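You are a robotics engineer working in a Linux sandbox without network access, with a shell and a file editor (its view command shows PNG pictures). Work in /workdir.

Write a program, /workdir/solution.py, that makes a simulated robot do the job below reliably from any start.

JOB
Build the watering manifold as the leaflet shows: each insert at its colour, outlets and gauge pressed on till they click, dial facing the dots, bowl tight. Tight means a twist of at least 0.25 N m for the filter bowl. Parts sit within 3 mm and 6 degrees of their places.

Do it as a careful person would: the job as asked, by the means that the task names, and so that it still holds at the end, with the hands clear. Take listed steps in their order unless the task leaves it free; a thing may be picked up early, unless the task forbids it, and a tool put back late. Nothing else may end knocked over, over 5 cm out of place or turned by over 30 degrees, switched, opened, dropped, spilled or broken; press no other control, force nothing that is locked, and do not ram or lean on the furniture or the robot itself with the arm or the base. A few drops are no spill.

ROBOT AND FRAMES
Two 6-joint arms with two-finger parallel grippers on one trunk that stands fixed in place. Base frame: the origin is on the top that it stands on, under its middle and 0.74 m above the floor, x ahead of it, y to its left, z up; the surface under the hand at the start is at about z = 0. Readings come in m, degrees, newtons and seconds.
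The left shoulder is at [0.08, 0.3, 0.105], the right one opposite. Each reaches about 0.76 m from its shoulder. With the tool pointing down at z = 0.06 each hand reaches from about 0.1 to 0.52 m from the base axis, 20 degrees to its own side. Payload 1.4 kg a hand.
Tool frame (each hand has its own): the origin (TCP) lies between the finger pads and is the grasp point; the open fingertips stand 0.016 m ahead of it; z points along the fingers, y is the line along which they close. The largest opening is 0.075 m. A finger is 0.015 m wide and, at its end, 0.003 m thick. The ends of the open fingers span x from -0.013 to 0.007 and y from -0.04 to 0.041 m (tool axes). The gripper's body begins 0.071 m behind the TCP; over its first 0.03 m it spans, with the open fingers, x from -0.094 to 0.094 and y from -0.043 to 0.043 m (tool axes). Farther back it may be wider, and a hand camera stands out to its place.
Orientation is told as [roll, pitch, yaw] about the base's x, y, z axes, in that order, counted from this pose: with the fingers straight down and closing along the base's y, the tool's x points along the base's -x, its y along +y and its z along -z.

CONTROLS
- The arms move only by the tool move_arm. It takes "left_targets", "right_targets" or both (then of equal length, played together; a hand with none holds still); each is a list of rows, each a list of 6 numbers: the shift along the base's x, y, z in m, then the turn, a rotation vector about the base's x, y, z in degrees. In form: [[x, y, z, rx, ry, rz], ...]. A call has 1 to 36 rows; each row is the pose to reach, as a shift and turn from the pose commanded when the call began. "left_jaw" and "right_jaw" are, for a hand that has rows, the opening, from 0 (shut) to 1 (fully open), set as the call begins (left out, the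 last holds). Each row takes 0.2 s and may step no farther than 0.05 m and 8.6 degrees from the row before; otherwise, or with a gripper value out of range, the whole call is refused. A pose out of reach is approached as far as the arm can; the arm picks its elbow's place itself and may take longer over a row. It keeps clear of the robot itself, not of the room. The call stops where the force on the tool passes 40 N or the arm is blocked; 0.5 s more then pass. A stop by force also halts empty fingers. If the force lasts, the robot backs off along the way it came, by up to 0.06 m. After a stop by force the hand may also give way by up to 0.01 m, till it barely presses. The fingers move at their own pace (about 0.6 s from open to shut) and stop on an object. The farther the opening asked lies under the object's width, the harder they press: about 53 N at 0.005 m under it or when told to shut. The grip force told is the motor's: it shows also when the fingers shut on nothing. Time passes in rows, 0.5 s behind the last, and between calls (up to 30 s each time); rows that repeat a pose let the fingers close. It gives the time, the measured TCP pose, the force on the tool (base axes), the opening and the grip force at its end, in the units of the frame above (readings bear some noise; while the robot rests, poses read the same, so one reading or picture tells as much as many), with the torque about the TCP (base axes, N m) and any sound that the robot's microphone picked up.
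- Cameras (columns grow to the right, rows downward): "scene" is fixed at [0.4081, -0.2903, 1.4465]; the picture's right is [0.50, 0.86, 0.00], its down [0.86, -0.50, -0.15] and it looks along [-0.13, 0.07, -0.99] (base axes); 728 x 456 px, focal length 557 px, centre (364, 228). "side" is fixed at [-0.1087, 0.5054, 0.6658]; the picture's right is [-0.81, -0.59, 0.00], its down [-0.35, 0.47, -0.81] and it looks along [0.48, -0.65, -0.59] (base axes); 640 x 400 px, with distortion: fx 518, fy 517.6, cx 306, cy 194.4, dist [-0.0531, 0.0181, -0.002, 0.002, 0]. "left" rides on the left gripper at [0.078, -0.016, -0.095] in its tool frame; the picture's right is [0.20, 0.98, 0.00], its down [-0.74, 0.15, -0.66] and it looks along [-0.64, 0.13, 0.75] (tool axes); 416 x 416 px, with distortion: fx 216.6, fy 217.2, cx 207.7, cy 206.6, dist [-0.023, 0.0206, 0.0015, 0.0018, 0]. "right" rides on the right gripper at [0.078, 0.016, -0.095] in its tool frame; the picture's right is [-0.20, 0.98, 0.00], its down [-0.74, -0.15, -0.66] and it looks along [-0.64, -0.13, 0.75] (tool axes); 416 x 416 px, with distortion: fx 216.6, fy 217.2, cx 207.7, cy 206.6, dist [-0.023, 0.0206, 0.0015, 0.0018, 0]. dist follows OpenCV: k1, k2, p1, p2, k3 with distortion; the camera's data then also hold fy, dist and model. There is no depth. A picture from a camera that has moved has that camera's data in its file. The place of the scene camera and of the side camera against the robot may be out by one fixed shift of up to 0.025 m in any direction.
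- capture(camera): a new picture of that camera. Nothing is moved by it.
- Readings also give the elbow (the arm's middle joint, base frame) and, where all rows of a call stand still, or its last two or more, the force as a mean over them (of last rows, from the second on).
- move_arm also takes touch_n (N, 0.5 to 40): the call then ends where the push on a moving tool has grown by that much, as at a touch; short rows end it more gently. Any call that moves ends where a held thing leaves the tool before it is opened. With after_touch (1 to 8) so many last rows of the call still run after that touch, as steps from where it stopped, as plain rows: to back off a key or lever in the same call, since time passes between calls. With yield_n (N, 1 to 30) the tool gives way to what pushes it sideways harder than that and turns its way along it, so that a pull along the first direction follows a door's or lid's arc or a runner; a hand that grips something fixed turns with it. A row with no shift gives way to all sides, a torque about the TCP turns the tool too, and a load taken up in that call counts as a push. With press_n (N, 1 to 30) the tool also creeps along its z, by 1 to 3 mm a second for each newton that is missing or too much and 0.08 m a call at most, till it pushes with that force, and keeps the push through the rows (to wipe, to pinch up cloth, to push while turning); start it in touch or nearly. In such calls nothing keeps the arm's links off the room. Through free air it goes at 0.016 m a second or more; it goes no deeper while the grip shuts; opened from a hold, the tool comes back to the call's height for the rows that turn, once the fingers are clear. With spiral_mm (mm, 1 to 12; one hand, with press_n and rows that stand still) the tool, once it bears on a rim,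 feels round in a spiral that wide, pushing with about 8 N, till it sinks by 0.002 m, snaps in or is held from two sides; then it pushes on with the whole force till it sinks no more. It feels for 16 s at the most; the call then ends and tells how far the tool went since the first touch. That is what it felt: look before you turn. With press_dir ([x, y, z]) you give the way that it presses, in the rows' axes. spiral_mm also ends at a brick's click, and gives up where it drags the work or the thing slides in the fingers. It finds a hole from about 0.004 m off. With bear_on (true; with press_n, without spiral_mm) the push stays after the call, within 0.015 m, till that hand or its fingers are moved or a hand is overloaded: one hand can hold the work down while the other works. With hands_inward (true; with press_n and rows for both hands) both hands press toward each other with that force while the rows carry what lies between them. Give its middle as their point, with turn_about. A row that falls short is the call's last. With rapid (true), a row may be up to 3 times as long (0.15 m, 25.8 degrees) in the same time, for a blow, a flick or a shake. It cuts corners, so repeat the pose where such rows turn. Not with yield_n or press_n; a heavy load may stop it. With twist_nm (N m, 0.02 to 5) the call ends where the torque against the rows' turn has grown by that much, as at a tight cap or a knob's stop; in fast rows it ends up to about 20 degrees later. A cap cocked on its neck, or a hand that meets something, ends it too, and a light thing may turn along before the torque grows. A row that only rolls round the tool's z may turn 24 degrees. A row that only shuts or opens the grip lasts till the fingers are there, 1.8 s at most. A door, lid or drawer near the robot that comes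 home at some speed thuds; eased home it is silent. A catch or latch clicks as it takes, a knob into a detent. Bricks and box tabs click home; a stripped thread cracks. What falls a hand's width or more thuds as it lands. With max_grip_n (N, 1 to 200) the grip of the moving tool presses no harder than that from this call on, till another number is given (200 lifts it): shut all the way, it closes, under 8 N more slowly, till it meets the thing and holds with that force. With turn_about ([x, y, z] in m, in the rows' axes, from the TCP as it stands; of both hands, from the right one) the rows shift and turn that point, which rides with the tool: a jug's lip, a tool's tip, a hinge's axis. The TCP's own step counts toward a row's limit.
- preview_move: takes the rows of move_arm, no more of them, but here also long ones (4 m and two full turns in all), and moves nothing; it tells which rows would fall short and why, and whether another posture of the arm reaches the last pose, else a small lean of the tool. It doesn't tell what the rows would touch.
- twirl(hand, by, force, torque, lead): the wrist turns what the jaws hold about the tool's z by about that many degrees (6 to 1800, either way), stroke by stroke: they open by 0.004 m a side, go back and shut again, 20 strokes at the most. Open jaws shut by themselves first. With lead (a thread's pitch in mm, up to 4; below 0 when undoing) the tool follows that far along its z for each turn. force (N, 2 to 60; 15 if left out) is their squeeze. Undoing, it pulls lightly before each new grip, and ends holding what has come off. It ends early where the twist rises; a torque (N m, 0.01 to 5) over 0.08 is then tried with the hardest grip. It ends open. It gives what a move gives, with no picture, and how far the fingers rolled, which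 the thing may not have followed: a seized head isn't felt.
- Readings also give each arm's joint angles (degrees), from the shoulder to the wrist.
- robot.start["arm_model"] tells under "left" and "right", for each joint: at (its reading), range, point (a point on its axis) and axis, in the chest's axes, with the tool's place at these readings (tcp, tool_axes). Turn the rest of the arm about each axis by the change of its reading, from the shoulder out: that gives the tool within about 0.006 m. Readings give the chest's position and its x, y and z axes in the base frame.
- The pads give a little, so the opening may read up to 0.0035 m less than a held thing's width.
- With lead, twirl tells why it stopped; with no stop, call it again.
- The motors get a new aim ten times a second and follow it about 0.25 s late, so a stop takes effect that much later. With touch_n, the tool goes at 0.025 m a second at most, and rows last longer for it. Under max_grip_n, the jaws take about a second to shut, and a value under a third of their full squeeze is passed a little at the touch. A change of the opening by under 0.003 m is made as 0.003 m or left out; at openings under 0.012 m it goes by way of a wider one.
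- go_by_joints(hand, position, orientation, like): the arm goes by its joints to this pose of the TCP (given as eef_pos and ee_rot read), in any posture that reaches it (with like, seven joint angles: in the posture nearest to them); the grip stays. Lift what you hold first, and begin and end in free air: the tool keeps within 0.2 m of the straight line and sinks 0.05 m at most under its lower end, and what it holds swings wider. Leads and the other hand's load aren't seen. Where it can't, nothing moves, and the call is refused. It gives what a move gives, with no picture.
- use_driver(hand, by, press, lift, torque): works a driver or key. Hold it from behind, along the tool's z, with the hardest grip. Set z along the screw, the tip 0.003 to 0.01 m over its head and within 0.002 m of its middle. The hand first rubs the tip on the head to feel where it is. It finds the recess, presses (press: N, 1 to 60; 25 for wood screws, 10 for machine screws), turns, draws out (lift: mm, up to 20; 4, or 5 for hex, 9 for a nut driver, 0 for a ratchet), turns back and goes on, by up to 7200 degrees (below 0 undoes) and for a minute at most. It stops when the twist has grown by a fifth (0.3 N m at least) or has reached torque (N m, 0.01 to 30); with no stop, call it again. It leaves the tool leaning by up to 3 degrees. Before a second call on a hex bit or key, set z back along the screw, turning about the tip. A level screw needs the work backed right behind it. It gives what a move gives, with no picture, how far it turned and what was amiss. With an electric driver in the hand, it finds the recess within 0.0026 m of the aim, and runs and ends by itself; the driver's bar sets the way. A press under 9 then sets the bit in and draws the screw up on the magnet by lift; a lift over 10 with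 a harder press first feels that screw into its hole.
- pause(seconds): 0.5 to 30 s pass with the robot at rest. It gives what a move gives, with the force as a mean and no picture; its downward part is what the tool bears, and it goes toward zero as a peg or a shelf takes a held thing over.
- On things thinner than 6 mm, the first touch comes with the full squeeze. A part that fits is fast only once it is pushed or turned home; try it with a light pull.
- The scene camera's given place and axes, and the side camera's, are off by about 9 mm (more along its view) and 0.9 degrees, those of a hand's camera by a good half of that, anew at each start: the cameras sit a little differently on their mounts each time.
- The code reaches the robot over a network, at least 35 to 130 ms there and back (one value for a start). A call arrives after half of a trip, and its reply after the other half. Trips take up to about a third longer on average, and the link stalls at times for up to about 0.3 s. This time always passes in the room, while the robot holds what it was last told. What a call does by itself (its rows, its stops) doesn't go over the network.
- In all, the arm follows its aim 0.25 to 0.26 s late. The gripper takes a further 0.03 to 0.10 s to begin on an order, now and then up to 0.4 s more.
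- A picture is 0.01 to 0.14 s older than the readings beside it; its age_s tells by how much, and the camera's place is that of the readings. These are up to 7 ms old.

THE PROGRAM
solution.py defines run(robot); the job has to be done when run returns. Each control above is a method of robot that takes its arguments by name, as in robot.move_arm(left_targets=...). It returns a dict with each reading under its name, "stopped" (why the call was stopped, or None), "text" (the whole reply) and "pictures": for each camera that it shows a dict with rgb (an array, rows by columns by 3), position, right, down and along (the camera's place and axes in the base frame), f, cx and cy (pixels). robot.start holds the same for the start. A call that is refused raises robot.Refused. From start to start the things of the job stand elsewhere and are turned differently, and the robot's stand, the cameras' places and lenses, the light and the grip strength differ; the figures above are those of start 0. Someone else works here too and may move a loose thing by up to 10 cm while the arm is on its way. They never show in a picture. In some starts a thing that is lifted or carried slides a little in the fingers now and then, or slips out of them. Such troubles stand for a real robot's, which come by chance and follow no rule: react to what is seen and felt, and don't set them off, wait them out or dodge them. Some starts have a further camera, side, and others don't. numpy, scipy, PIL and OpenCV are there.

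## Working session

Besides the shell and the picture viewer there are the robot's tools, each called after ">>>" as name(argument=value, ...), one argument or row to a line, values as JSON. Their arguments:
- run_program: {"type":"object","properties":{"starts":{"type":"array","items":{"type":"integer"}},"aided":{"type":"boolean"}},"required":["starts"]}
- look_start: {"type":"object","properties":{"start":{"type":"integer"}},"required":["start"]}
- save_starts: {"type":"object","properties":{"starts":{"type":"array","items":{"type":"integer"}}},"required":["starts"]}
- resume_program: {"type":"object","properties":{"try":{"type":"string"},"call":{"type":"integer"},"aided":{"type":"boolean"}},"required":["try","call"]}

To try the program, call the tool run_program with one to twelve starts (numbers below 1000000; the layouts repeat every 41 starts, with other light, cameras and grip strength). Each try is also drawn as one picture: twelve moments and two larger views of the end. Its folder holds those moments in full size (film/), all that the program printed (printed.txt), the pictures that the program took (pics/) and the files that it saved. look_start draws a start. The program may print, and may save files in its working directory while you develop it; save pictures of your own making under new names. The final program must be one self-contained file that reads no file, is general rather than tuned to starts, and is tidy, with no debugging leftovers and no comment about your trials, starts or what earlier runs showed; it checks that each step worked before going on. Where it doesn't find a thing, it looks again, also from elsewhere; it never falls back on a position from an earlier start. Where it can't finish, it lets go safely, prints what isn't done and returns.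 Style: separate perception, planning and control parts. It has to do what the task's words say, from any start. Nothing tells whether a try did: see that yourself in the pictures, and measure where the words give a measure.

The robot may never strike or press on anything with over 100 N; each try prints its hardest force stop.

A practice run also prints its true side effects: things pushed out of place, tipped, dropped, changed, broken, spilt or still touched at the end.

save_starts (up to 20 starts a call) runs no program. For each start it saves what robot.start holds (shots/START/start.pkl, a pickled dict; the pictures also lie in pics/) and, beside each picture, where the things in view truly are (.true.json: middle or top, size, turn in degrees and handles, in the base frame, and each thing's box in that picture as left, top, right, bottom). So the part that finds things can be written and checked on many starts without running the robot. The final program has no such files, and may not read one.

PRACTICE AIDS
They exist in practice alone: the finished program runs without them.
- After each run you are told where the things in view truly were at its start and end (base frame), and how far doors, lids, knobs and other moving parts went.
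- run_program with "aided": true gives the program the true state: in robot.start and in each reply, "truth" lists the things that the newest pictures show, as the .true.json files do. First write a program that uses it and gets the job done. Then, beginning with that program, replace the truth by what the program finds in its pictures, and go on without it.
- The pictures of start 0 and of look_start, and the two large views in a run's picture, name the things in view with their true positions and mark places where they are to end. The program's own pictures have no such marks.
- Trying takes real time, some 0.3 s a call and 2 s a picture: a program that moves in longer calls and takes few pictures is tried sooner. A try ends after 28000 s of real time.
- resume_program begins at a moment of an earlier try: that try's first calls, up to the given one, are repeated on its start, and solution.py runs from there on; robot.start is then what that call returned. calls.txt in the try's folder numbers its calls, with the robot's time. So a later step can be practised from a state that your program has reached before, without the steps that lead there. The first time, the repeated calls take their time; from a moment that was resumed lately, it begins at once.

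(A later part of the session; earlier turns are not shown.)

```bash
cd /workdir && sed -n 1,520p src/c_perception.py
```

```text
# ======================================================================================
# Perception
# ======================================================================================

# A colour is told by log(R/G), log(B/G) and log brightness, each against the bench top.
# For each material: its share of a picture, then mean, spread and correlations (12, 13, 23).
MATERIALS = {
#MAT
}
COLOUR_LOW, COLOUR_STEP, COLOUR_CELLS = np.array([-1.2, -1.7, -2.2]), np.array([0.025, 0.025, 0.1]), (128, 128, 36)


def evidence_tables():
    """For each material and colour cell: the log odds that a pixel shows that material."""
    cells = np.stack(np.meshgrid(*map(np.arange, COLOUR_CELLS), indexing="ij"), -1).reshape(-1, 3)
    colours = (COLOUR_LOW + (cells + 0.5) * COLOUR_STEP).astype(np.float32)
    density, anything = {}, 1e-3
    for name, (share, mean, spread, (ab, ac, bc)) in MATERIALS.items():
        root = np.linalg.cholesky(np.array([[1, ab, ac], [ab, 1, bc], [ac, bc, 1]]) * np.outer(spread, spread))
        squared = (((colours - mean) @ np.linalg.inv(root).T) ** 2).sum(1)
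        density[name] = (0.07 / np.linalg.det(root) * (1 + squared / 8) ** -5.5).astype(np.float32)
        anything = anything + share * density[name]
    return {name: np.clip(np.log(value / anything + 1e-9), -3, 3).astype(np.float32)
            for name, value in density.items()}


EVIDENCE = evidence_tables()


def told_camera(picture):
    """The camera's pose as the robot tells it."""
    pose = shift(*np.array(picture["position"]) * 1000)
    u, _, v = np.linalg.svd(np.array([picture["right"], picture["down"], picture["along"]]).T)
    pose[:3, :3] = u @ v
    return pose


def sample(image, pixels, border=None):
    pixels = np.asarray(pixels, np.float32)
    grid = pixels if pixels.ndim == 3 else pixels[None]
    mode = cv2.BORDER_REPLICATE if border is None else cv2.BORDER_CONSTANT
    values = cv2.remap(image, grid[..., 0], grid[..., 1], cv2.INTER_LINEAR, borderMode=mode, borderValue=border or 0)
    return values if pixels.ndim == 3 else values[0]


def fill_hull(image, pixels, value):
    hull = cv2.convexHull(np.round(np.clip(pixels, -3000, 3000) * 16).astype(np.int32))
    cv2.fillConvexPoly(image, hull, value, shift=4)


class View:
    """An undistorted picture with its camera's pose.

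    One mask tells which pixels are in the open, another which of those are still unexplained.
    """

    def __init__(self, picture, pose):
        self.focal = np.array([picture["f"], picture.get("fy", picture["f"])])
        self.centre = np.array([picture["cx"], picture["cy"]])
        self.rgb = np.asarray(picture["rgb"], np.float32)
        self.size = self.rgb.shape[1::-1]
        if np.any(picture.get("dist", 0)):
            lens = np.array([[self.focal[0], 0, self.centre[0]], [0, self.focal[1], self.centre[1]], [0, 0, 1]])
            maps = cv2.initUndistortRectifyMap(lens, np.array(picture["dist"], float), None, lens,
                                               self.size, cv2.CV_32FC1)
            self.rgb = np.maximum(cv2.remap(self.rgb, *maps, cv2.INTER_CUBIC, borderMode=cv2.BORDER_REPLICATE), 0)
        self.pose = pose
        self.open, self.fresh = np.ones((2, *self.rgb.shape[:2]), np.float32)
        self.cells = None

    def without(self, points):
        """The same view with a convex thing hidden."""
        view = copy.copy(self)
        view.open, view.fresh = self.open.copy(), self.fresh.copy()
        view.hide(points, 3)
        return view

    @property
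    def eye(self):
        return self.pose[:3, 3]

    def project(self, points):
        local = (np.asarray(points) - self.eye) @ self.pose[:3, :3]
        return local[..., :2] / np.maximum(local[..., 2:], 5) * self.focal + self.centre

    def on_plane(self, pixels, z):
        pixels = np.asarray(pixels, float)
        rays = np.c_[(pixels - self.centre) / self.focal, np.ones(len(pixels))] @ self.pose[:3, :3].T
        return self.eye + rays * ((z - self.eye[2]) / np.minimum(rays[:, 2], -0.02))[:, None]

    def in_front(self, points):
        return (np.atleast_2d(points) - self.eye) @ self.pose[:3, 2] > 20

    def sees(self, points):
        return (sample(self.open, self.project(np.atleast_2d(points)), 0) > 0.99) & self.in_front(points)

    def hide(self, points, margin=2):
        """Marks the outline of a convex thing as not in the open."""
        pixels = self.project(points)
        fill_hull(self.open, (pixels[:, None] + circle(margin, count=8)[:, :2]).reshape(-1, 2), 0)
        self.fresh *= self.open

    def colours(self):
        """Colour features, with the most common greenish colour of the picture as the bench's."""
        logs = np.log(cv2.GaussianBlur(self.rgb, (0, 0), 0.6) + 12)
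        features = np.dstack([logs[..., 0] - logs[..., 1], logs[..., 2] - logs[..., 1], logs.mean(2)])
        rows, columns = np.nonzero(self.open[::4, ::4])
        ground = self.on_plane(np.c_[columns, rows] * 4, 0)
        some = features[::4, ::4][rows, columns]
        greenish = (some[:, 0] > -0.35) & (some[:, 0] < 0.06) & (some[:, 0] + some[:, 1] < -0.08) & (some[:, 2] > 4.2)
        on_bench = greenish & (length((ground[:, :2] - (330, -200)) / (270, 500)) < 1)
        some = some[on_bench if on_bench.sum() > 100 else greenish if greenish.any() else slice(None)]
        bench = np.median(some, axis=0)
        for reach in (0.12, 0.08):
            near = length((some - bench) / (1, 1, 5)) < reach
            bench = np.median(some[near], axis=0) if near.any() else bench
        return features - bench

    def evidence(self, material):
        if self.cells is None:
            cells = np.clip((self.colours() - COLOUR_LOW) / COLOUR_STEP, 0, np.subtract(COLOUR_CELLS, 1))
            self.cells = np.ravel_multi_index(cells.astype(int).transpose(2, 0, 1), COLOUR_CELLS)
        return EVIDENCE[material][self.cells]

    def bare(self):
        return np.maximum(self.evidence("bench"), self.evidence("shadow")) > -0.7


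def visible_pieces(shape, pose, eye):
    """The pieces that face the eye, the farthest first. Of a gauge's steel, what is upright mirrors the bench."""
    eye = place(inverse(pose), eye)
    looks = {"case": "mirror", "back": "steel"} if abs(pose[2, 1]) > 0.7 else {"case": "steel", "back": "mirror"}
    pieces = [replace(piece, material=looks[piece.material]) if piece.material in looks else piece
              for piece in shape.pieces if piece.normal is None or (eye - piece.points[0]) @ piece.normal > 0]
    return sorted(pieces, key=lambda piece: -abs(piece.level - eye[2]))


# ----- Coarse search: slide a drawing of the thing over the colour evidence. -----

def match(view, shape, poses, reach, cell, ranked=True):
    """Slides each pose along the bench by up to reach; gives (score, pose) pairs, if ranked the best first.

    The picture and the drawing are both cast onto a level plane through the thing. The score
    is the evidence summed over the drawing, in mm2, less the like colour just around it.
    """
    middle = place(poses[0], shape.middle)

    def cast(points):
        rays = points - view.eye
        return (view.eye + rays * ((middle[2] - view.eye[2]) / np.minimum(rays[:, 2:], -8)) - middle)[:, :2] / cell

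    half = int(min(max(np.abs(cast(place(pose, shape.points))).max() for pose in poses), 150)) + 4
    slide = int(np.ceil(reach / cell))
    steps = np.arange(-half - slide, half + slide + 1) * cell
    pixels = view.project(middle + np.dstack([*np.meshgrid(steps, steps), np.zeros((len(steps),) * 2)]))
    shown = [visible_pieces(shape, pose, view.eye) for pose in poses]
    materials = sorted({piece.material for pieces in shown for piece in pieces} & set(MATERIALS))
    layers = [sample(view.evidence(material) * view.fresh, pixels, 0) for material in materials]
    alike = np.maximum(np.max(layers, axis=0), 0)
    results = []
    for pose, pieces in zip(poses, shown):
        drawing = np.zeros((2 * half + 1,) * 2, np.uint8)
        for piece in pieces:
            label = materials.index(piece.material) + 1 if piece.material in materials else 255
            fill_hull(drawing, cast(place(pose, piece.points)) + half, label)
        body = (drawing > 0).astype(np.uint8)
        rim = cv2.dilate(body, np.ones((7, 7), np.uint8)) - cv2.dilate(body, np.ones((3, 3), np.uint8))
        score = -0.7 * cv2.matchTemplate(alike, rim.astype(np.float32), cv2.TM_CCORR)
        for label, layer in enumerate(layers, 1):
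            score += cv2.matchTemplate(layer, (drawing == label).astype(np.float32), cv2.TM_CCORR)
        _, best, _, (column, row) = cv2.minMaxLoc(score)
        results.append((best * cell ** 2, shift((column - slide) * cell, (row - slide) * cell) @ pose))
    return sorted(results, key=lambda result: -result[0]) if ranked else results


def agreement(view, shape, pose):
    """Mean evidence over the thing's drawing (-3 to 3), and the share of it that is in the open."""
    drawing, pieces = draw(view, shape, pose)
    total = count = 0.0
    for label, piece in enumerate(pieces, 1):
        if piece.material in MATERIALS:
            weights = view.fresh[drawing == label]
            total += view.evidence(piece.material)[drawing == label] @ weights
            count += weights.sum()
    whole = cv2.contourArea(cv2.convexHull(view.project(place(pose, shape.points)).astype(np.float32)))
    return total / max(count, 1), view.fresh[drawing > 0].sum() / max(whole, 1)


def stands_out(view, shape, pose):
    """Whether bare bench, or what is known already, shows around the thing."""
    body = (draw(view, shape, pose)[0] > 0).astype(np.uint8)
    around = cv2.dilate(body, np.ones((13, 13), np.uint8)) > cv2.dilate(body, np.ones((5, 5), np.uint8))
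    return (view.bare()[around] | (view.fresh[around] == 0)).mean() > 0.55


def draw(view, shape, pose):
    pieces = visible_pieces(shape, pose, view.eye)
    drawing = np.zeros(view.open.shape, np.uint8)
    for label, piece in enumerate(pieces, 1):
        fill_hull(drawing, view.project(place(pose, piece.points)), label)
    return drawing, pieces


# ----- Fine fit: pull a model's edges onto the picture's edges. -----

@dataclass
class Edges:
    """Points of a model, the picture's normal at each, and how far off the picture's edge lies.

    The weights tell how plain each edge is, the dues how surely it ought to show.
    """
    points: np.ndarray
    normals: np.ndarray
    offsets: np.ndarray
    weights: np.ndarray
    dues: np.ndarray


def scan_lines(view, points, normals, reach):
    steps = np.arange(-reach - 1.5, reach + 1.6, 0.5)
    return steps[2:-2], view.project(points)[:, None] + steps[:, None] * normals[:, None]


def strongest(points, normals, steps, strength, reach, gate=1.0, due=1.0):
    """Picks the strongest step near the middle of each scan line, to a fraction of a pixel."""
    rows = np.arange(len(points))
    peaks = (strength[:, 1:-1] >= strength[:, :-2]) & (strength[:, 1:-1] >= strength[:, 2:])
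    merit = (strength * gate * np.exp(-0.5 * (steps / reach) ** 2))[:, 1:-1] * peaks
    best = merit.argmax(1) + 1
    before, peak, after = (strength[rows, best + k] for k in (-1, 0, 1))
    offsets = steps[best] + 0.25 * np.clip((before - after) / np.minimum(before - 2 * peak + after, -1e-6), -2, 2)
    return Edges(points, normals, offsets, np.clip((merit[rows, best - 1] - 6) / 30, 0, 1), np.full(len(rows), due))


def marked_edges(view, points, tangents, outward, contrast, reach):
    """Finds edges whose change of colour, going outward, is known."""
    pixels = view.project(points)
    normals = unit((view.project(points + 0.1 * tangents) - pixels)[:, ::-1] * (1, -1))
    across = ((view.project(points + outward) - pixels) * normals).sum(1)
    normals *= np.sign(across)[:, None]
    steps, lines = scan_lines(view, points, normals, reach)
    signal = (sample(view.rgb, lines) * unit(contrast)[:, None]).sum(2)
    edges = strongest(points, normals, steps, signal[:, 4:] - signal[:, :-4], reach)
    edges.weights *= (sample(view.open, pixels, 0) > 0.99) & (np.abs(across) > 0.3)
    return edges


def leaving(view, material, lines):
    """For each step along the scan lines: how sure it is that the material ends there, from 0 to 1."""
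    if material in ("mirror", "steel"):
        return 0.8
    inward = np.pad(sample(view.evidence(material), lines), ((0, 0), (2, 2)), "edge")
    return np.clip((inward[:, :-8] - inward[:, 8:]) / 2, 0, 1)


def shape_edges(view, shape, pose, reach):
    """Finds the outlines between the thing's materials and around it."""
    drawing, pieces = draw(view, shape, pose)
    names = np.array([""] + [piece.material for piece in pieces])
    limit = np.subtract(view.size, 1)
    found = []
    for piece in (p for p in pieces if p.material in (*MATERIALS, "hollow", "mirror")):
        world = place(pose, piece.points)
        pixels = view.project(world)
        loop = cv2.convexHull(pixels.astype(np.float32), returnPoints=False)[:, 0]
        loop = np.r_[loop, loop[0]]
        run = np.r_[0, np.cumsum(length(np.diff(pixels[loop], axis=0)))]
        if not 6 < run[-1] < 3000:
            continue
        spots = np.arange(0.7, run[-1], max(2.0, run[-1] / 120))
        points = np.stack([np.interp(spots, run, world[loop, k]) for k in range(3)], 1)
        index = np.searchsorted(run, spots)
        normals = unit(pixels[loop[index]] - pixels[loop[index - 1]])[:, ::-1] * (1, -1)
        pixels = view.project(points)
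        inner, outer = (names[drawing[tuple(np.clip(np.round(pixels + side * normals), 0, limit).astype(int).T[::-1])]]
                        for side in (-1.2, 2.0))
        keep = (inner == piece.material) & (outer != piece.material)
        keep &= sample(view.open, pixels + 2 * normals, 0) * sample(view.open, pixels - 2 * normals, 0) > 0.99
        material = piece.material
        if material == "hollow":
            material, normals = shape.pieces[0].material, -normals
        if keep.any():
            steps, lines = scan_lines(view, points[keep], normals[keep], reach + 0.5)
            colours = sample(view.rgb, lines)
            found.append(strongest(points[keep], normals[keep], steps, length(colours[:, 4:] - colours[:, :-4]),
                                   reach, leaving(view, material, lines), 0.3 if material == "mirror" else 1.0))
    if not found:
        return Edges(np.zeros((0, 3)), np.zeros((0, 2)), *np.zeros((3, 0)))
    return Edges(*(np.concatenate([getattr(e, name) for e in found]) for name in Edges.__annotations__))


def spread(shifts, turns, axes=np.eye(4)):
    """Information matrix of a pose that is known within these deviations along the given axes."""
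    both = np.kron(np.eye(2), axes[:3, :3])
    return both @ np.diag(1.0 / np.r_[np.broadcast_to(shifts, 3), np.broadcast_to(turns, 3)] ** 2) @ both.T


@dataclass
class Fit:
    pose: np.ndarray
    support: float
    share: float
    information: np.ndarray


def fit_pose(view, find_edges, pose, prior, pivot, reaches=(3, 2.5, 2, 2), expected=None, swell=1e-3):
    """Robust least squares on the edges that find_edges(view, pose, reach) gives.

    The prior is the information about the expected pose, at the pivot (in the thing's frame).
    All edges may seem swollen alike, by about swell pixels, so that size tells little of distance.
    The support is the number of edge points that lie on the model at the end; share is their share.
    """
    expected = pose if expected is None else expected
    known = np.pad(prior, (0, 1))
    known[6, 6] = swell ** -2
    for reach in reaches:
        about = place(pose, pivot)
        edges = find_edges(view, pose, reach)
        local = (edges.points - view.eye) @ view.pose[:3, :3]
        scaled = edges.normals * view.focal / local[:, 2:]
        push = np.c_[scaled, -(scaled * local[:, :2]).sum(1) / local[:, 2]] @ view.pose[:3, :3].T
        rows = np.c_[push, np.cross(edges.points - about, push) * RAD, np.ones(len(push))]
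        step, pull = np.zeros(7), np.r_[prior @ gap(pose, expected, pivot), 0]
        for width in (reach / 2, reach / 3, reach / 4, reach / 4):
            robust = edges.weights / (1 + ((edges.offsets - rows @ step) / width) ** 2) / EDGE_NOISE ** 2
            information = rows.T @ (rows * robust[:, None])
            step = np.linalg.solve(information + known, rows.T @ (robust * edges.offsets) + pull)
        pose = nudged(pose, step[:6], about)
    support = edges.dues @ ((np.abs(edges.offsets - rows @ step) < 0.8) & (edges.weights > 0.1))
    return Fit(pose, support, support / max(edges.dues.sum(), 1), information[:6, :6])


EDGE_NOISE = 0.8


def fit_shape(view, shape, pose, prior, **options):
    return fit_pose(view, lambda seen, now, reach: shape_edges(seen, shape, now, reach),
                    pose, prior, shape.middle, swell=0.4, **options)


# ----- The board as the landmark for all cameras. -----

def board_marks():
    """Edge points with outward direction, colour change and the range of facing that shows them."""
    dots = ((50, 90, 170), (215, 175, 40), (200, 50, 50), (215, 205, 195), (60, 135, 60))
    wood, top, marks = np.array([190, 135, 85]), BOARD_HIGH[2], []

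    def add(points, outward, contrast, facing=(-1, 1)):
        marks.append(np.c_[points, np.broadcast_to(outward, points.shape),
                           np.tile(np.r_[contrast, facing], (len(points), 1))])

    def add_circle(x, y, z, radius, count, *more):
        add(circle(radius, z, count, x, y), circle(1, 0, count), *more)

    for x, dot in zip(PORT_X, dots):
        add_circle(x, DOT_Y, top, DOT_RADIUS, 24, wood - dot)
        add_circle(x, 0, 54.47, 5.77, 16, (1, 1, 1))
    add_circle(GAUGE_X, 0, 56.65, 5.24, 16, (1, 1, 0))
    add_circle(GAUGE_X, 0, 56.65, 10.79, 24, (-1, -0.8, 0.5), (-1, 0))
    add_circle(HEAD_X, 0, 59.23, 13.3, 32, (1, 1, 1), (0, 1))
    foot = circle(HEAD_RADIUS, top, 48, HEAD_X)
    foot = foot[np.abs(foot[:, 1]) > 23]
    add(foot, unit(foot - (HEAD_X, 0, top)), (1, 0.5, 0), (0.1, 1))
    (x0, y0, _), (x1, y1, _) = BOARD_LOW, BOARD_HIGH
    for a, b, outward in (((x0, y0), (x1, y0), (0, -1, 0)), ((x0, y1), (x1, y1), (0, 1, 0)),
                          ((x0, y0), (x0, y1), (-1, 0, 0)), ((x1, y0), (x1, y1), (1, 0, 0))):
        add(along([(*a, top), (*b, top)], 7)[0], outward, (-1, 1, 0.3), (-1, 0.02))
        add(along([(*a, 0), (*b, 0)], 14)[0], outward, (-1, 1, 0.3), (0.1, 1))
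    for side in (-1, 1):
        add(along([(-185, side * BODY_HALF, top), (115, side * BODY_HALF, top)], 7)[0],
            (0, side, 0), (1, 0.5, 0), (0.1, 1))
    return np.vstack(marks)


BOARD_MARKS = board_marks()


def board_edges(view, pose, reach, mounted=()):
    """Finds the board's marks, but for those behind the manifold or a mounted part (points, in its frame)."""
    points, outward, contrast, facing = np.split(BOARD_MARKS, (3, 6, 9), axis=1)
    eye = place(inverse(pose), view.eye)
    sight = unit(eye - points)
    turned = (outward * sight).sum(1)
    shown = (turned > facing[:, 0]) & (turned < facing[:, 1])

    def crossing(z):
        return (points + sight * ((z - points[:, 2]) / sight[:, 2])[:, None]).T[:2]

    for z in (18, 26, 34, BODY_TOP, PORT_TOP):
        x, y = crossing(z)
        behind = (np.abs(y) < (BODY_HALF + 1.5 if z <= BODY_TOP else 12)) & (x > -285) & (x < 122)
        behind |= np.hypot(x - HEAD_X, y) < (HEAD_RADIUS + 2 if z <= BODY_TOP else 20)
        shown &= ~behind | (points[:, 2] > 20) | (facing[:, 0] > 0) & (points[:, 2] > 5)
    for part in mounted:
        low, high = part.min(0), part.max(0)
        for z in np.arange(high[2], low[2], -6):
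            x, y = crossing(z)
            shown &= (np.hypot(x - (low[0] + high[0]) / 2, y) > (high[0] - low[0]) / 2 + 2) | (points[:, 2] > z)
    world = place(pose, points)
    shown &= view.sees(world)
    shown[0] |= not shown.any()
    outward = outward[shown] @ pose[:3, :3].T
    return marked_edges(view, world[shown], np.cross(pose[:3, 2], outward), outward, contrast[shown], reach)


# ----- The fingers, which tell where a hand's camera sits on its mount. -----

def hide_gripper(view, tool, opening, margin=2):
    for sign in (-1, 1):
        for rows in (slice(0, 5), slice(4, 8), slice(7, None)):
            view.hide(place(tool, finger_points(sign, opening, rows)), margin)
    view.hide(place(tool, corners((-94, -65, -110), (8, 65, -56))), margin + 2)


def finger_marks(opening):
    """Edge points of both fingers in the tool frame, with tangent and outward direction."""
    marks = []
    for sign in (-1, 1):
        z = FINGER_Z[1:-1]
        outer = np.c_[FINGER_FRONT + 0 * z, FINGER_THICK[1:-1], z]
        inner = np.c_[FINGER_BACK[1:7], pad_recess(z[:6]), z[:6]]
        tip = [(FINGER_FRONT, 0.6, FINGER_TIP), (FINGER_FRONT, 1.6, FINGER_TIP)]
        for line, outward, spacing in ((outer, (0, 1, 0), 2), (inner, (0, -1, 0), 3), (tip, (0, 0, 1), 0.25)):
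            points, tangents = along((np.array(line) + (0, opening / 2, 0)) * (1, sign, 1), spacing)
            marks.append(np.c_[points, tangents, np.tile(np.multiply(outward, (1, sign, 1)), (len(points), 1))])
    return np.split(np.vstack(marks), 3, axis=1)


def find_camera_mount(pictures, nominal, opening):
    """The camera's pose in the tool frame, from pictures of the open fingers; None if unclear."""
    view = View({**pictures[0], "rgb": np.mean([p["rgb"] for p in pictures], axis=0)}, nominal)
    points, tangents, outward = finger_marks(opening)
    brightness = cv2.GaussianBlur(np.log(view.rgb.mean(2) + 20), (0, 0), 1)
    random, best = np.random.default_rng(0), np.zeros(3)
    for scatter in (6, 3, 1.5, 0.7):
        shifts = best + (random.normal(size=(600, 3)) * scatter * (0.7, 0.7, 1.4)) @ nominal[:3, :3].T
        shifts[0] = best
        pixels = view.project(points + shifts[:, None])
        aside = 2 * unit(view.project(points + 0.1 * outward + shifts[:, None]) - pixels)
        steps = np.clip(sample(brightness, pixels + aside) - sample(brightness, pixels - aside), -0.2, 0.4)
        best = shifts[steps.sum(1).argmax()]

    def edges(seen, tool, reach):
        return marked_edges(seen, place(tool, points), tangents, outward, np.ones_like(points), reach)

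    fit = fit_pose(view, edges, shift(*best), spread((3.5, 3.5, 6), 0.35, nominal), nominal[:3, 3],
                   (4, 3, 2, 2), np.eye(4))
    return inverse(fit.pose) @ nominal if fit.support > 0.7 * len(points) else None


def find_board(view):
    """The board's pose from an overview, in which it may stand anywhere on the bench."""
    about = BOARD.middle * (1, 1, 0)
    poses = [flat(330, -200, yaw) @ shift(*-about) for yaw in range(0, 360, 6)]
    pose = match(view, BOARD, poses, 360, 7)[0][1]
    pose = match(view, BOARD, [nudged(pose, (0, 0, 0, 0, 0, yaw), place(pose, about)) for yaw in range(-4, 5)], 12, 2.5)
    return fit_pose(view, board_edges, pose[0][1], spread((30, 30, 20), (0.7, 0.7, 10)), about, (3, 2, 1.5, 1.5))


def sight_board(view, board, mounted, pivot, doubt):
    """The board as a hand camera shows it, if it is within doubt mm of its expected pose; else None."""
    local = place(inverse(board), pivot)
    prior = spread(doubt, doubt / 6 + 0.5)
    starts = [board]
    if doubt > 8:
        poses = [nudged(board, (0, 0, z, 0, 0, yaw), pivot) for z in (-10, 0, 10) for yaw in range(-10, 11, 2)]
        starts += [pose for _, pose in match(view, BOARD, poses, doubt, 3)[:4]]
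    reaches = (9, 7, 5, 4, 3, 2, 2) if doubt > 8 else (5, 3, 2, 2)
    edges = functools.partial(board_edges, mounted=mounted)
    fit = max((fit_pose(view, edges, start, prior, local, reaches) for start in starts),
              key=lambda candidate: candidate.support)
    return fit if fit.support > (60 if doubt > 8 else 25) and fit.share > 0.55 else None


class Calibration:
    """How an arm truly stands for given readings, learnt from sightings of the board.

    The unknowns are the joints' offsets, their sag under the arm's weight, the pose of the
    arm's foot, and the camera's pose on its mount.
    """
    GUESS = np.r_[np.zeros(6), 0.2, 1.0, 0.4, 0, 0, 0, 0, -0.6, 0, np.zeros(6)]
    DOUBT = np.r_[3, 3, 3, 4, 4, 4, 0.2, 0.4, 0.3, 10, 10, 1.5, 0.25, 0.35, 0.001, 3.5, 3.5, 6, 0.35, 0.35, 0.35]

    def __init__(self, side, mount):
        self.side, self.base_mount = side, mount
        self.doubt, self.sightings = self.DOUBT.copy(), []
        self.take(self.GUESS)

    def take(self, values):
        self.values = values
        self.foot = nudged(np.eye(4), values[9:15], ARM_BASE[self.side])
        self.mount = nudged(self.base_mount, values[15:])

    def set_mount(self, mount):
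        self.base_mount = self.mount = mount
        self.doubt[15:] = 0.8, 0.8, 0.8, 0.3, 0.3, 0.3

    def error(self, joints):
        upper, hand, bend = joints[..., 1] * RAD, joints[..., 1:4].sum(-1) * RAD, joints[..., 4] * RAD
        load = np.stack([np.sin(upper), np.sin(hand) * np.cos(bend), np.sin(bend) * np.cos(hand)], -1)
        return self.values[:6] + load * self.values[6:9] @ np.eye(6)[[1, 3, 4]]

    def tool(self, read):
        return self.foot @ forward(self.side, read + self.error(read))

    def readings_for(self, tool):
        """The joint readings at which the tool has this pose."""
        joints = solve_joints(self.side, inverse(self.foot) @ tool)
        return joints - self.error(joints - self.error(joints))

    def add(self, read, view, fit, pivot):
        noise = np.linalg.inv(fit.information + spread(30, 10)) + np.linalg.inv(spread(0.45, 0.25))
        weight = np.linalg.cholesky(np.linalg.inv(noise)).T
        self.sightings.append((read, inverse(view.pose) @ fit.pose, pivot, weight))

    def solve(self, board, leading):
        """Fits the unknowns. The leading arm's swing defines the world, so it places the board too."""
        doubt = np.r_[self.doubt, (60, 60, 10) if leading else (1e-3,) * 3]
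```

```bash
cd /workdir && sed -n 521,1040p src/c_perception.py
```

```text
        if leading:
            doubt[[0, 9, 10]] = 1e-3

        def moved(scaled):
            step = scaled * doubt
            self.take(self.GUESS + step[:-3])
            return board @ flat(*step[-3:])

        def misfit(scaled):
            now = moved(scaled)
            errors = [weight @ gap(now, self.tool(read) @ self.mount @ seen, pivot)
                      for read, seen, pivot, weight in self.sightings]
            return np.concatenate([scaled] + [error / (1 + error @ error / 30) ** 0.25 for error in errors])

        return moved(least_squares(misfit, np.r_[self.values - self.GUESS, 0, 0, 0] / doubt, xtol=1e-4, ftol=1e-4).x)


def hide_arm(view, side, joints, margin):
    """Hides the grey pixels on an arm's foot, links and hand; margin is in mm."""
    links = link_poses(side, joints)
    foot = ARM_BASE[side] * (1, 1, 0)
    bends = [foot, links[1][:3, 3], links[2][:3, 3], place(links[2], (-60, 0, 60)), links[3][:3, 3], links[4][:3, 3],
             place(links[3], (-70, 0, 74))]
    ball = np.vstack([place(turn(axis, 90), circle(48 + margin, count=8)) for axis in range(3)])
    blocks = [np.vstack([a + ball, b + ball]) for a, b in zip(bends, bends[1:])]
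    for pose, low, high in ((shift(*foot), (-38, -102, 0), (38, 102, 20)), (links[-1], (-95, -60, -166), (8, 60, -45)),
                            (links[-1], (-20, -45, -45), (8, 45, 16)), (links[-1], (0, -36, -135), (103, 36, -80))):
        blocks.append(place(pose, corners(np.subtract(low, margin), np.add(high, margin))))
    hide_grey(view, blocks)


def hide_grey(view, blocks):
    covered = np.zeros(view.open.shape, np.uint8)
    for points in blocks:
        if view.in_front(points).all():
            fill_hull(covered, view.project(points), 1)
    grey = np.max([view.evidence(material) for material in ("dark", "white", "steel", "glass")], axis=0) > -0.5
    view.open[(covered > 0) & (cv2.dilate(grey.astype(np.uint8), np.ones((3, 3), np.uint8)) > 0)] = 0
    view.fresh *= view.open


def hide_robot(view, postures, margin):
    for side, joints in postures.items():
        hide_arm(view, side, joints, margin)
    ring = circle(55 + margin, count=12)
    hide_grey(view, [np.vstack([low + ring, high + ring]) for low, high in zip(MAST, MAST[1:])])


def hide_surroundings(view, board):
    """Leaves out what lies beyond the work area."""
    rows, columns = np.nonzero(view.fresh)
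    ground = place(inverse(board), view.on_plane(np.c_[columns, rows], 20))[:, :2]
    view.fresh[rows, columns] = ((ground > WORK_AREA[0]) & (ground < WORK_AREA[1])).all(1)


# ----- Finding the things on the bench. -----

def find_large(view, kind, board):
    """The leaflet behind the board, or the tool case or the hose beside it; None if it isn't seen."""
    shape = SHAPES[kind]
    ahead, reach, yaws, least = {"leaflet": (220, 280, range(-30, 31, 10), 30000), "hose": (0, 620, [0], 8000),
                                 "case": (0, 720, range(0, 180, 10), 20000)}[kind]
    _, pose = match(view, shape, [board @ flat(0, ahead, yaw) for yaw in yaws], reach, 10)[0]
    score, pose = match(view, shape, [pose @ turn(2, yaw) for yaw in range(-6, 7, 2)], 30, 4)[0]
    if score < least:
        return None
    return Thing(kind, fit_shape(view, shape, pose, spread((10, 10, 0.1), (0.01, 0.01, 3))).pose)


def outline(view, points, margin):
    """A mask of a convex thing and of what lies within margin mm around it."""
    pad = circle(1.5 + margin * view.focal[0] / length(points.mean(0) - view.eye), count=8)[:, :2]
    covered = np.zeros(view.open.shape, np.uint8)
    fill_hull(covered, (view.project(points)[:, None] + pad).reshape(-1, 2), 1)
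    return covered > 0


def grown(mask):
    return cv2.dilate(mask.astype(np.uint8), np.ones((2, 2))) > 0


def explain_leaflet(view, leaflet, margin):
    """Hides the printed sheet, but for its lowest strip, in front of which a part may show."""
    sheet = leaflet.pose @ turn(0, LEAFLET_SLOPE)
    view.hide(place(sheet, corners((-LEAFLET_HALF - margin, 45, 0), (LEAFLET_HALF + margin, LEAFLET_TALL + margin, 0))))
    printed = (view.evidence("white") > view.evidence("steel") + 1) | (view.evidence("wood") > -0.3)
    view.fresh[outline(view, leaflet.points, margin) & grown(printed)] = 0


def explain(view, thing, margin):
    """Marks the pixels on and around a known thing that have its colours."""
    if thing.kind == "leaflet" and view.in_front(thing.points).any():
        explain_leaflet(view, thing, margin)
    elif view.in_front(thing.middle)[0]:
        for piece in visible_pieces(thing.shape, thing.pose, view.eye):
            if piece.material in MATERIALS:
                names = LOOKALIKES.get(piece.material, [piece.material])
                alike = np.max([view.evidence(name) for name in names], axis=0) > -0.3
                view.fresh[outline(view, place(thing.pose, piece.points), margin) & grown(alike)] = 0


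LOOKALIKES = {"glass": ("glass", "white", "steel"), "steel": ("steel", "white", "glass", "dark"),
              "white": ("white", "steel"), "brass": ("brass", "yellow", "orange"), "paint": ("paint", "green"),
              "dark": ("dark", "steel"), "orange": ("orange", "red", "brass"), "red": ("red", "orange")}

# For each kind: the materials that give it away, the size of their patch, and the agreement that it needs.
TELLTALES = {
    "strip": (("wood",), 70, 1.0), "holder": (("wood",), 45, 1.0), "rest": (("wood",), 36, 1.0),
    "bowl": (("blue",), 50, 1.5), "ring": (("red",), 70, 1.2), "screen": (("orange",), 24, 0.8),
    "gauge": (("steel", "white", "brass"), 36, 0.6), "outlet": (("glass", "dark"), 28, 0.5),
    **{colour: ((colour,), 14, 1.0) for colour in COLOURS},
}


def blobs(view, kind, area, count):
    """The likeliest points, just over the bench, for a thing of this kind."""
    materials, size, _ = TELLTALES[kind]
    (x0, y0), (x1, y1) = area
    grid = np.dstack(np.meshgrid(np.arange(x0, x1, size / 6), np.arange(y0, y1, size / 6), 18))
    evidence = np.max([view.evidence(material) for material in materials], axis=0)
    strength = sample(np.maximum(evidence, -0.5) * view.fresh, view.project(grid), 0)
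    strength = strength * ((grid - view.eye) @ view.pose[:3, 2] > 40)
    strength = cv2.GaussianBlur(strength, (0, 0), 1.8) - cv2.GaussianBlur(np.maximum(strength, 0), (0, 0), 6)
    peaks = (strength >= cv2.dilate(strength, np.ones((9, 9), np.uint8))) & (strength > 0.15)
    return grid[peaks][np.argsort(-strength[peaks])[:count]]


@functools.lru_cache(maxsize=None)
def stances(kind):
    """The ways in which a thing rests on a level top, each with how likely it is."""
    if kind not in PARTS or kind == "ring":
        return [(turn(2, yaw), 1) for yaw in range(0, {"strip": 180, "holder": 90}.get(kind, 1), 6)]
    yaws, tall = range(0, 360, 20), 2 * SHAPES[kind].middle[2]
    ways = [(turn(2, yaw), 1) for yaw in (yaws if kind == "gauge" else [0])]
    ways += [(lying(kind, 0, 0, yaw, 0, flip), 0.8 if kind in COLOURS else 1)
             for yaw in yaws for flip in range(1 + (kind == "gauge"))]
    if kind in (*COLOURS, "bowl"):
        ways.append((shift(z=tall) @ turn(0, 180), 0.5))
    if kind in COLOURS:
        ways += [(shift(z=3) @ turn(2, yaw) @ turn(1, 40), 0.6) for yaw in range(0, 360, 30)]
    if kind == "gauge":
        ways += [(shift(z=4.3) @ turn(2, yaw) @ turn(1, 67), 0.9) for yaw in yaws]
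    return ways


def tops_under(point, things, margin):
    """The heights of the flat wooden tops that lie under a point, and of the bench if it shows there."""
    tops, bare = [], True
    for thing in things:
        if thing.kind in ("board", "strip", "holder"):
            solid = thing.solids[0]
            outside = (np.abs(place(inverse(solid.pose), point)) - solid.half)[:2].max()
            tops += [2 * solid.half[2]] * int(outside < margin)
            bare &= outside > -margin
    return tops + [0.0] * int(bare)


def sockets(kind, things):
    """The points at which a part's foot stands in the thing that is made for it."""
    points = []
    for thing in things:
        if thing.kind == "strip" and kind in COLOURS:
            points += [place(thing.pose, (x, 0, STRIP_FLOOR)) for x in range(-96, 97, 3)]
        if thing.kind == "holder" and kind == "gauge":
            points.append(place(thing.pose, (0, 0, HOLDER_FLOOR)))
    return points


def rests_on_wood(view, point):
    """Whether the ring's wooden rest shows in the middle of a ring near the point."""
    return sample(view.evidence("wood"), view.project(point + np.vstack([circle(4), circle(9)]))).mean() > 0


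@dataclass
class Sighting:
    thing: Thing
    score: float


def sight_thing(view, kind, point, things):
    """Readings of a thing of this kind that shows near the point: one for each stance, the best first."""
    size = length(np.ptp(SHAPES[kind].points, axis=0))
    pixel = length(view.eye - point) / view.focal[0]
    cell, reach = max(size / 36, 0.7 * pixel), 6 + size / (3 if kind == "strip" else 4)
    levels = [(z, False) for z in tops_under(point, things, 30)] if kind in PARTS else [(0.0, False)]
    if kind == "ring" and rests_on_wood(view, point):
        levels = [(RING_REST, False)]
    holes = [hole for hole in sockets(kind, things) if length((hole - point)[:2]) < 45]
    levels += [(hole[2], True) for hole in holes[:1]]
    best = {}
    for z, sunk in levels:
        shape = Thing(kind, np.eye(4), sunk).shape
        ways = [(shift(z=z) @ pose, likely) for pose, likely in stances(kind) if not sunk or lean(pose) < 1]
        middles = [place(pose, shape.middle) for pose, _ in ways]
        poses = [shift(*view.on_plane(view.project([point]), middle[2])[0] - middle) @ pose
                 for middle, (pose, _) in zip(middles, ways)]
        for (score, pose), (_, likely) in zip(match(view, shape, poses, reach, cell, False), ways):
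            thing, stance = Thing(kind, pose, sunk), (z, sunk, round(lean(pose)))
            if sunk:
                fits = min(length(hole - pose[:3, 3]) for hole in holes) < 3 + 1.5 * pixel
            else:
                fits = kind not in PARTS or z in (RING_REST, *tops_under(thing.middle, things, pixel))
            score *= (likely * (1.1 if sunk or z == RING_REST else 0.85 if z else 1)) ** min(pixel / 2, 1)
            if fits and score > (best[stance].score if stance in best else 0):
                best[stance] = Sighting(thing, score)
    sightings = sorted(best.values(), key=lambda seen: -seen.score)
    sightings = [seen for seen in sightings[:4 if pixel < SHARP else 1] if seen.score > 0.5 * sightings[0].score]
    for thing in (seen.thing for seen in sightings if len(stances(kind)) > 1):
        turned = [nudged(thing.pose, (0, 0, 0, 0, 0, yaw), thing.middle) for yaw in (0, -3, 3, -6, 6, -9, 9)]
        thing.pose = match(view, thing.shape, turned, 2 * cell, cell)[0][1]
    return sightings


def sight_again(view, thing):
    """A reading of a thing in about the pose that it was known to have."""
    score, pose = match(view, thing.shape, [thing.pose], 8, 1)[0]
    return Sighting(Thing(thing.kind, pose, thing.sunk), score)


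def is_there(view, thing):
    quality, share = agreement(view, thing.shape, thing.pose)
    return share > 0.5 and quality > TELLTALES[thing.kind][2]


def best_reading(view, things, known, close):
    """The likeliest of several readings of one thing, or None. In a close picture it is the edges that choose."""
    rivals = [Thing(thing.kind, thing.pose, thing.sunk, grain=length(thing.middle - view.eye) / view.focal[0])
              for thing in things if is_there(view, thing) and stands_out(view, thing.shape, thing.pose)]
    rivals = [thing for thing in rivals if not close or thing.grain < SHARP and refine(view, thing, known)]
    for thing in rivals:
        thing.rivals = rivals
    return max(rivals, key=lambda thing: thing.share + 0.05 * (thing is rivals[0]) - oddness(thing), default=None)


def find_things(view, wanted, known, area, close):
    """Finds up to so many things of each wanted kind, the plainest first, and marks them in the view.

    A thing that a close picture bears out only weakly comes last, and counts only where one was expected.
    """
    found, weak, missing = [], [], dict(wanted)
    recalled = [sight_again(view, thing) for thing in known if close and thing.kind in wanted and not thing.mounted
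                and thing.grain < SHARP and view.sees(thing.middle)[0]]

    def accept(thing):
        found.append(thing)
        missing[thing.kind] -= 1
        explain(view, thing, 1.5)

    for _ in range(2):
        groups = [sight_thing(view, kind, point, known)
                  for kind, count in missing.items() if count > 0 for point in blobs(view, kind, area, count + 2)]
        groups = sorted(filter(None, groups), key=lambda group: -group[0].score) + [[seen] for seen in recalled]
        for first, *others in ([seen.thing for seen in group] for group in groups):
            others += [seen.thing for seen in recalled if seen.thing.kind == first.kind and seen.thing is not first
                       and length(view.project(seen.thing.middle) - view.project(first.middle)) < 15]
            thing = best_reading(view, [first, *others], known, close) if missing[first.kind] > 0 else None
            if thing is not None and close and thing.share < 0.6:
                weak.append(thing)
            elif thing is not None:
                accept(thing)
        if not found:
            break
    for thing in sorted(weak, key=lambda thing: -thing.share):
        expected = any(old.kind == thing.kind and length(old.middle - thing.middle) < 30 for old in known)
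        if expected and missing[thing.kind] > 0 and is_there(view, thing):
            accept(thing)
    return found


SHARP = 1.6     # mm to a pixel
RESTING, PROPPED = spread((6, 6, 0.3), (0.2, 0.2, 8)), spread((6, 6, 0.5), 12)


def is_propped(thing):
    """Whether it neither stands nor lies flat."""
    heights = np.abs(thing.pose[2, 1:3] if thing.kind == "gauge" else thing.pose[2, 2:3])
    return bool(((heights > 0.09) & (heights < 0.995)).any())


def oddness(thing):
    """A cost for resting in a way that is rare: leaning, upside down, or on top of something."""
    if thing.kind not in PARTS:
        return 0.0
    return 0.1 * is_propped(thing) + 0.1 * (thing.kind in COLOURS) * ((lean(thing.pose) > 135) + (thing.middle[2] > 24))


def ribs_uppermost(view, pose):
    """A bowl's pose, turned end for end if its ribs show at the end that was taken for its smooth mouth."""
    angles = (heading(place(inverse(pose), view.eye)) + np.linspace(-55, 55, 45)) * RAD
    ribbing = []
    for heights in (np.arange(9.0, 17), np.arange(61.0, 69)):
        points = np.dstack(np.broadcast_arrays(25 * np.cos(angles), 25 * np.sin(angles), heights[:, None]))
        pixels = view.project(place(pose, points))
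        shown = sample(view.open, pixels, 0).min(0) > 0.99
        bends = np.abs(np.diff(np.log(sample(view.rgb, pixels).mean((0, 2)) + 10), 2))
        ribbing.append(np.r_[bends[shown[2:] & shown[:-2]], 0].mean())
    trace("   ribs", ribbing[0], ribbing[1])  #DBG
    return pose if ribbing[1] > ribbing[0] else pose @ shift(z=77) @ turn(0, 180)


def facing(view, pose):
    """How squarely the camera looks at a gauge's dial (1) or at its back (-1)."""
    return -unit(place(inverse(pose), view.eye) - (0, 0, 45))[1]


def dial_as_seen(view, pose):
    """A gauge's pose, turned about if the face that shows is printed but was taken for the back, or the reverse."""
    side = np.sign(facing(view, pose))
    across, up = np.meshgrid(*[np.arange(-20, 20.1, 0.8)] * 2)
    pixels = view.project(place(pose, np.dstack(np.broadcast_arrays(across, -10 * side, 45 + up))))
    brightness = cv2.GaussianBlur(np.log(sample(view.rgb, pixels).mean(2) + 10), (0, 0), 1)
    inner = (np.hypot(across, up) < 13) & (sample(view.open, pixels, 0) > 0.99)
    printing = np.r_[np.abs(brightness - cv2.GaussianBlur(brightness, (0, 0), 2))[inner], 0].mean()
    trace("   dial", facing(view, pose), printing)  #DBG
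    return pose if (printing > 0.015) == (side > 0) else pose @ turn(2, 180)


def fit_propped(view, shape, pose, floor):
    """Fits a thing that may be tipped in any way, with its lowest point at the floor's height."""
    sight = place(pose, shape.middle) - view.eye
    for reach in (5, 4, 3, 2, 2, 2):
        rise = floor - place(pose, shape.points)[:, 2].min()
        fit = fit_shape(view, shape, shift(*sight * rise / sight[2]) @ pose, PROPPED, reaches=(reach,))
        pose = fit.pose
    return fit


def fit_resting(view, shape, pose, props):
    """Fits a thing as it rests by itself or, if that is plainly better, as it leans on one of the props."""
    level = fit_shape(view, shape, pose, RESTING, reaches=(4, 3, 2, 2))
    if not 0.25 < level.share < 0.8 or props.gaps(place(level.pose, shape.points)).min() > 5:
        return level
    floor, middle = place(pose, shape.points)[:, 2].min(), place(level.pose, shape.middle)
    tips = [np.zeros(3), *(20 * sign * np.cross(UP, level.pose[:3, 2]) for sign in (1, -1) if level.share < 0.62)]
    propped = max((fit_propped(view, shape, nudged(level.pose, np.r_[0, 0, 0, tip], middle), floor) for tip in tips),
                  key=lambda fit: fit.share)
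    return propped if propped.share > level.share + 0.12 and propped.share > 0.55 else level


def refine(view, thing, known):
    """Fits a thing to the edges of a close picture. False if they don't bear it out."""
    fit = fit_shape(view, thing.shape, thing.pose, RESTING, reaches=(4, 3, 2))
    if thing.kind == "bowl":
        fit.pose = ribs_uppermost(view, fit.pose)
    if thing.kind == "gauge" and abs(facing(view, fit.pose)) > 0.4:
        fit.pose = dial_as_seen(view, fit.pose)
    if thing.kind in PARTS:
        props = Room([solid for other in known if length(other.middle - thing.middle) > 15 or other.kind != thing.kind
                      for solid in other.solids])
        fit = fit_resting(view, thing.shape, fit.pose, props)
    trace("   refine", thing.kind, thing.middle, "lean", lean(thing.pose).round(), lean(fit.pose).round(), thing.sunk, fit.support, fit.share)  #DBG
    thing.pose, thing.share = fit.pose, fit.share
    return fit.share > 0.4 and fit.support > 12


def refit(view, shape, pose, prior, starts):
    """Fits a thing that is expected at the pose. If that fit is poor, it tries the steps from there.

    Even then the thing stays where it was expected in all that the picture doesn't tell.
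    """
    fit = fit_shape(view, shape, pose, prior, reaches=(5, 3, 2, 2))
    if fit.share < 0.7:
        others = [fit_shape(view, shape, nudged(pose, step, place(pose, shape.middle)), prior, reaches=(5, 3, 2))
                  for step in starts]
        other = max(others, key=lambda candidate: candidate.support)
        other = fit_shape(view, shape, other.pose, prior / 9, reaches=(2, 2, 2), expected=pose)
        fit = other if other.support > 1.2 * fit.support + 4 else fit
    return fit


def sight_load(view, kind, tool, hold):
    """Where a part is between the fingers, in which it may have slid or tipped."""
    view = copy.copy(view)
    view.open = np.ones_like(view.open)
    steps = itertools.product((-5, 0, 5), (-4, 0, 4, 8), (-14, 0, 14))
    starts = [np.r_[tool[:3, :3] @ (x, 0, z), tool[:3, 1] * tip] for x, z, tip in steps]
    return refit(view, SHAPES[kind], tool @ hold, spread((1.2, 0.4, 1.2), (1, 2, 1), tool), starts)


def sight_placed(view, part):
    """Where a part is that was last seen resting near its pose."""
    starts = [np.r_[x, y, 0, 0, 0, 0] for x in (-5, 0, 5) for y in (-5, 0, 5)]
    tipping = 3 if is_propped(part) else 0.7
    return refit(view, part.shape, part.pose, spread((3, 3, 1.2), (tipping, tipping, 4)), starts)


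def bears_out(view, part, fit):
    """Whether both the edges and the colours show the part where it was fitted."""
    trace("   agreement", agreement(view, part.shape, fit.pose))  #DBG
    return fit.share > 0.38 and fit.support > 15 and agreement(view, part.shape, fit.pose)[0] > -0.3


def cross_check(view, thing):
    """Gives a thing that one of its readings which a picture from another side bears out best."""
    def merit(reading):
        fit = sight_placed(view, reading)
        apart = length(gap(reading.pose, fit.pose, reading.shape.middle)[:3])
        trace("   cross", reading.middle, lean(reading.pose).round(), reading.sunk, reading.share, fit.share, apart)  #DBG
        return reading.share + fit.share - apart / 12 - oddness(reading)

    best = max(thing.rivals, key=merit)
    thing.pose, thing.sunk = best.pose, best.sunk


def sight_seated(view, kind, home):
    """Where a part is that was put into its seat, in which it may stand too high, or turned."""
    starts = [np.r_[0, 0, z, 0, 0, yaw] for z in (0, -4, 4, 8, 12) for yaw in range(0, 180 if kind == "gauge" else 1, 22)]
    fit = refit(view, Thing(kind, home, kind in PEGS).shape, home, spread((0.5, 0.5, 6), (2, 2, 30)), starts)
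    if kind == "gauge" and abs(facing(view, fit.pose)) > 0.4:
        fit.pose = dial_as_seen(view, fit.pose)
    return fit


class World:
    """What is known to be on the bench. A part that is in a hand is not in it."""

    def __init__(self, board):
        self.things = [Thing("board", board)]
        self.overview = None
        self.phantoms = []          # what the overview seemed to show, but close pictures didn't

    @property
    def board(self):
        return self.things[0].pose

    def loose(self, kind):
        return [thing for thing in self.things if thing.kind == kind and not thing.mounted]

    def mounted(self):
        """The points of each mounted part, in the board's frame."""
        return [place(inverse(self.board), thing.points) for thing in self.things if thing.mounted]

    def solids(self, without=None):
        return [solid for thing in self.things if thing is not without for solid in thing.solids]

    def unblocked(self, view, part):
        """The view with those parts hidden that stand between the eye and this one."""
        sights = np.linspace(part.points[::8], view.eye, 40).reshape(-1, 3)
        for thing in self.things:
            beside = thing.kind in PARTS and length((thing.middle - part.middle)[:2]) > 20
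            if beside and Room(thing.solids).gaps(sights).min() < 0:
                view = view.without(thing.points)
        return view

    def forget(self, thing):
        self.things = [other for other in self.things if other is not thing]

    def doubt(self, thing):
        """Forgets a thing that close pictures didn't show, and keeps the overview from finding it again."""
        self.forget(thing)
        if thing.grain > SHARP:
            self.phantoms.append(thing)

    def move(self, pose):
        for thing in self.things:
            thing.pose = pose @ thing.pose

    def survey(self, view):
        """Takes in a picture of the whole bench."""
        explain(view, self.things[0], 1)
        for kind in LARGE:
            thing = find_large(view, kind, self.board)
            if thing is not None:
                self.things = [other for other in self.things if other.kind != kind] + [thing]
                explain(view, thing, 8)
        for thing in self.phantoms:
            explain(view, thing, 3)
        self.observe(view, place(self.board, (50, 50, 0)), 620, close=False)
        for kind in TELLTALES:
            for surplus in self.loose(kind)[:-max(self.missing(kind), 1)]:
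                self.forget(surplus)
        self.overview = view

    def missing(self, kind):
        """How many things of a kind are loose, here or in a hand."""
        return PARTS.get(kind, 1) - sum(thing.mounted and thing.kind == kind for thing in self.things)

    def observe(self, view, centre, reach, close=True):
        """Takes in what a picture shows within reach of the centre."""
        area, margin = (centre[:2] - reach, centre[:2] + reach), 5 if close else 2
        hide_surroundings(view, self.board)
        for thing in self.things:
            if thing.mounted or thing.kind not in TELLTALES:
                explain(view, thing, margin)
        self.things = [thing for thing in self.things if not self.has_gone(view, thing)]
        for thing in self.things:
            if close and view.sees(thing.points).mean() < 0.5 and length(thing.middle - centre) > 30:
                explain(view, thing, margin)
        for kinds in (("strip", "holder"), (*PARTS, "rest")):
            for thing in find_things(view, {kind: self.missing(kind) for kind in kinds}, self.things, area, close):
                self.merge(thing)
            for thing in self.things:
                if thing.kind in kinds:
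                    explain(view, thing, margin)

    def has_gone(self, view, thing):
        """Whether the picture plainly shows that a loose thing is not where it was."""
        if thing.mounted or thing.kind not in TELLTALES or not view.sees(thing.middle)[0]:
            return False
        pixel = length(thing.middle - view.eye) / view.focal[0]
        sight = np.linspace(thing.middle, view.eye, 60)[1:]
        if pixel > 1.5 * thing.grain + 1 or Room(self.solids(thing)).gaps(sight).min() < 5:
            return False
        _, pose = match(view, thing.shape, [thing.pose], 4 + 4 * max(pixel, thing.grain), max(pixel, 1))[0]
        return agreement(view, thing.shape, thing.pose)[1] > 0.7 and not is_there(view, Thing(thing.kind, pose, thing.sunk))

    def merge(self, thing):
        """Adds a sighting, unless a sharper one of the same thing is known."""
        apart = {old: length((old.middle - thing.middle)[:2]) for old in self.loose(thing.kind)}
        if not any(old.grain < 0.6 * thing.grain and way < 5 * thing.grain for old, way in apart.items()):
            same = max(22, np.ptp(thing.shape.points[:, 0]) / 3)
            self.things = [old for old in self.things if apart.get(old, np.inf) > same] + [thing]
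```

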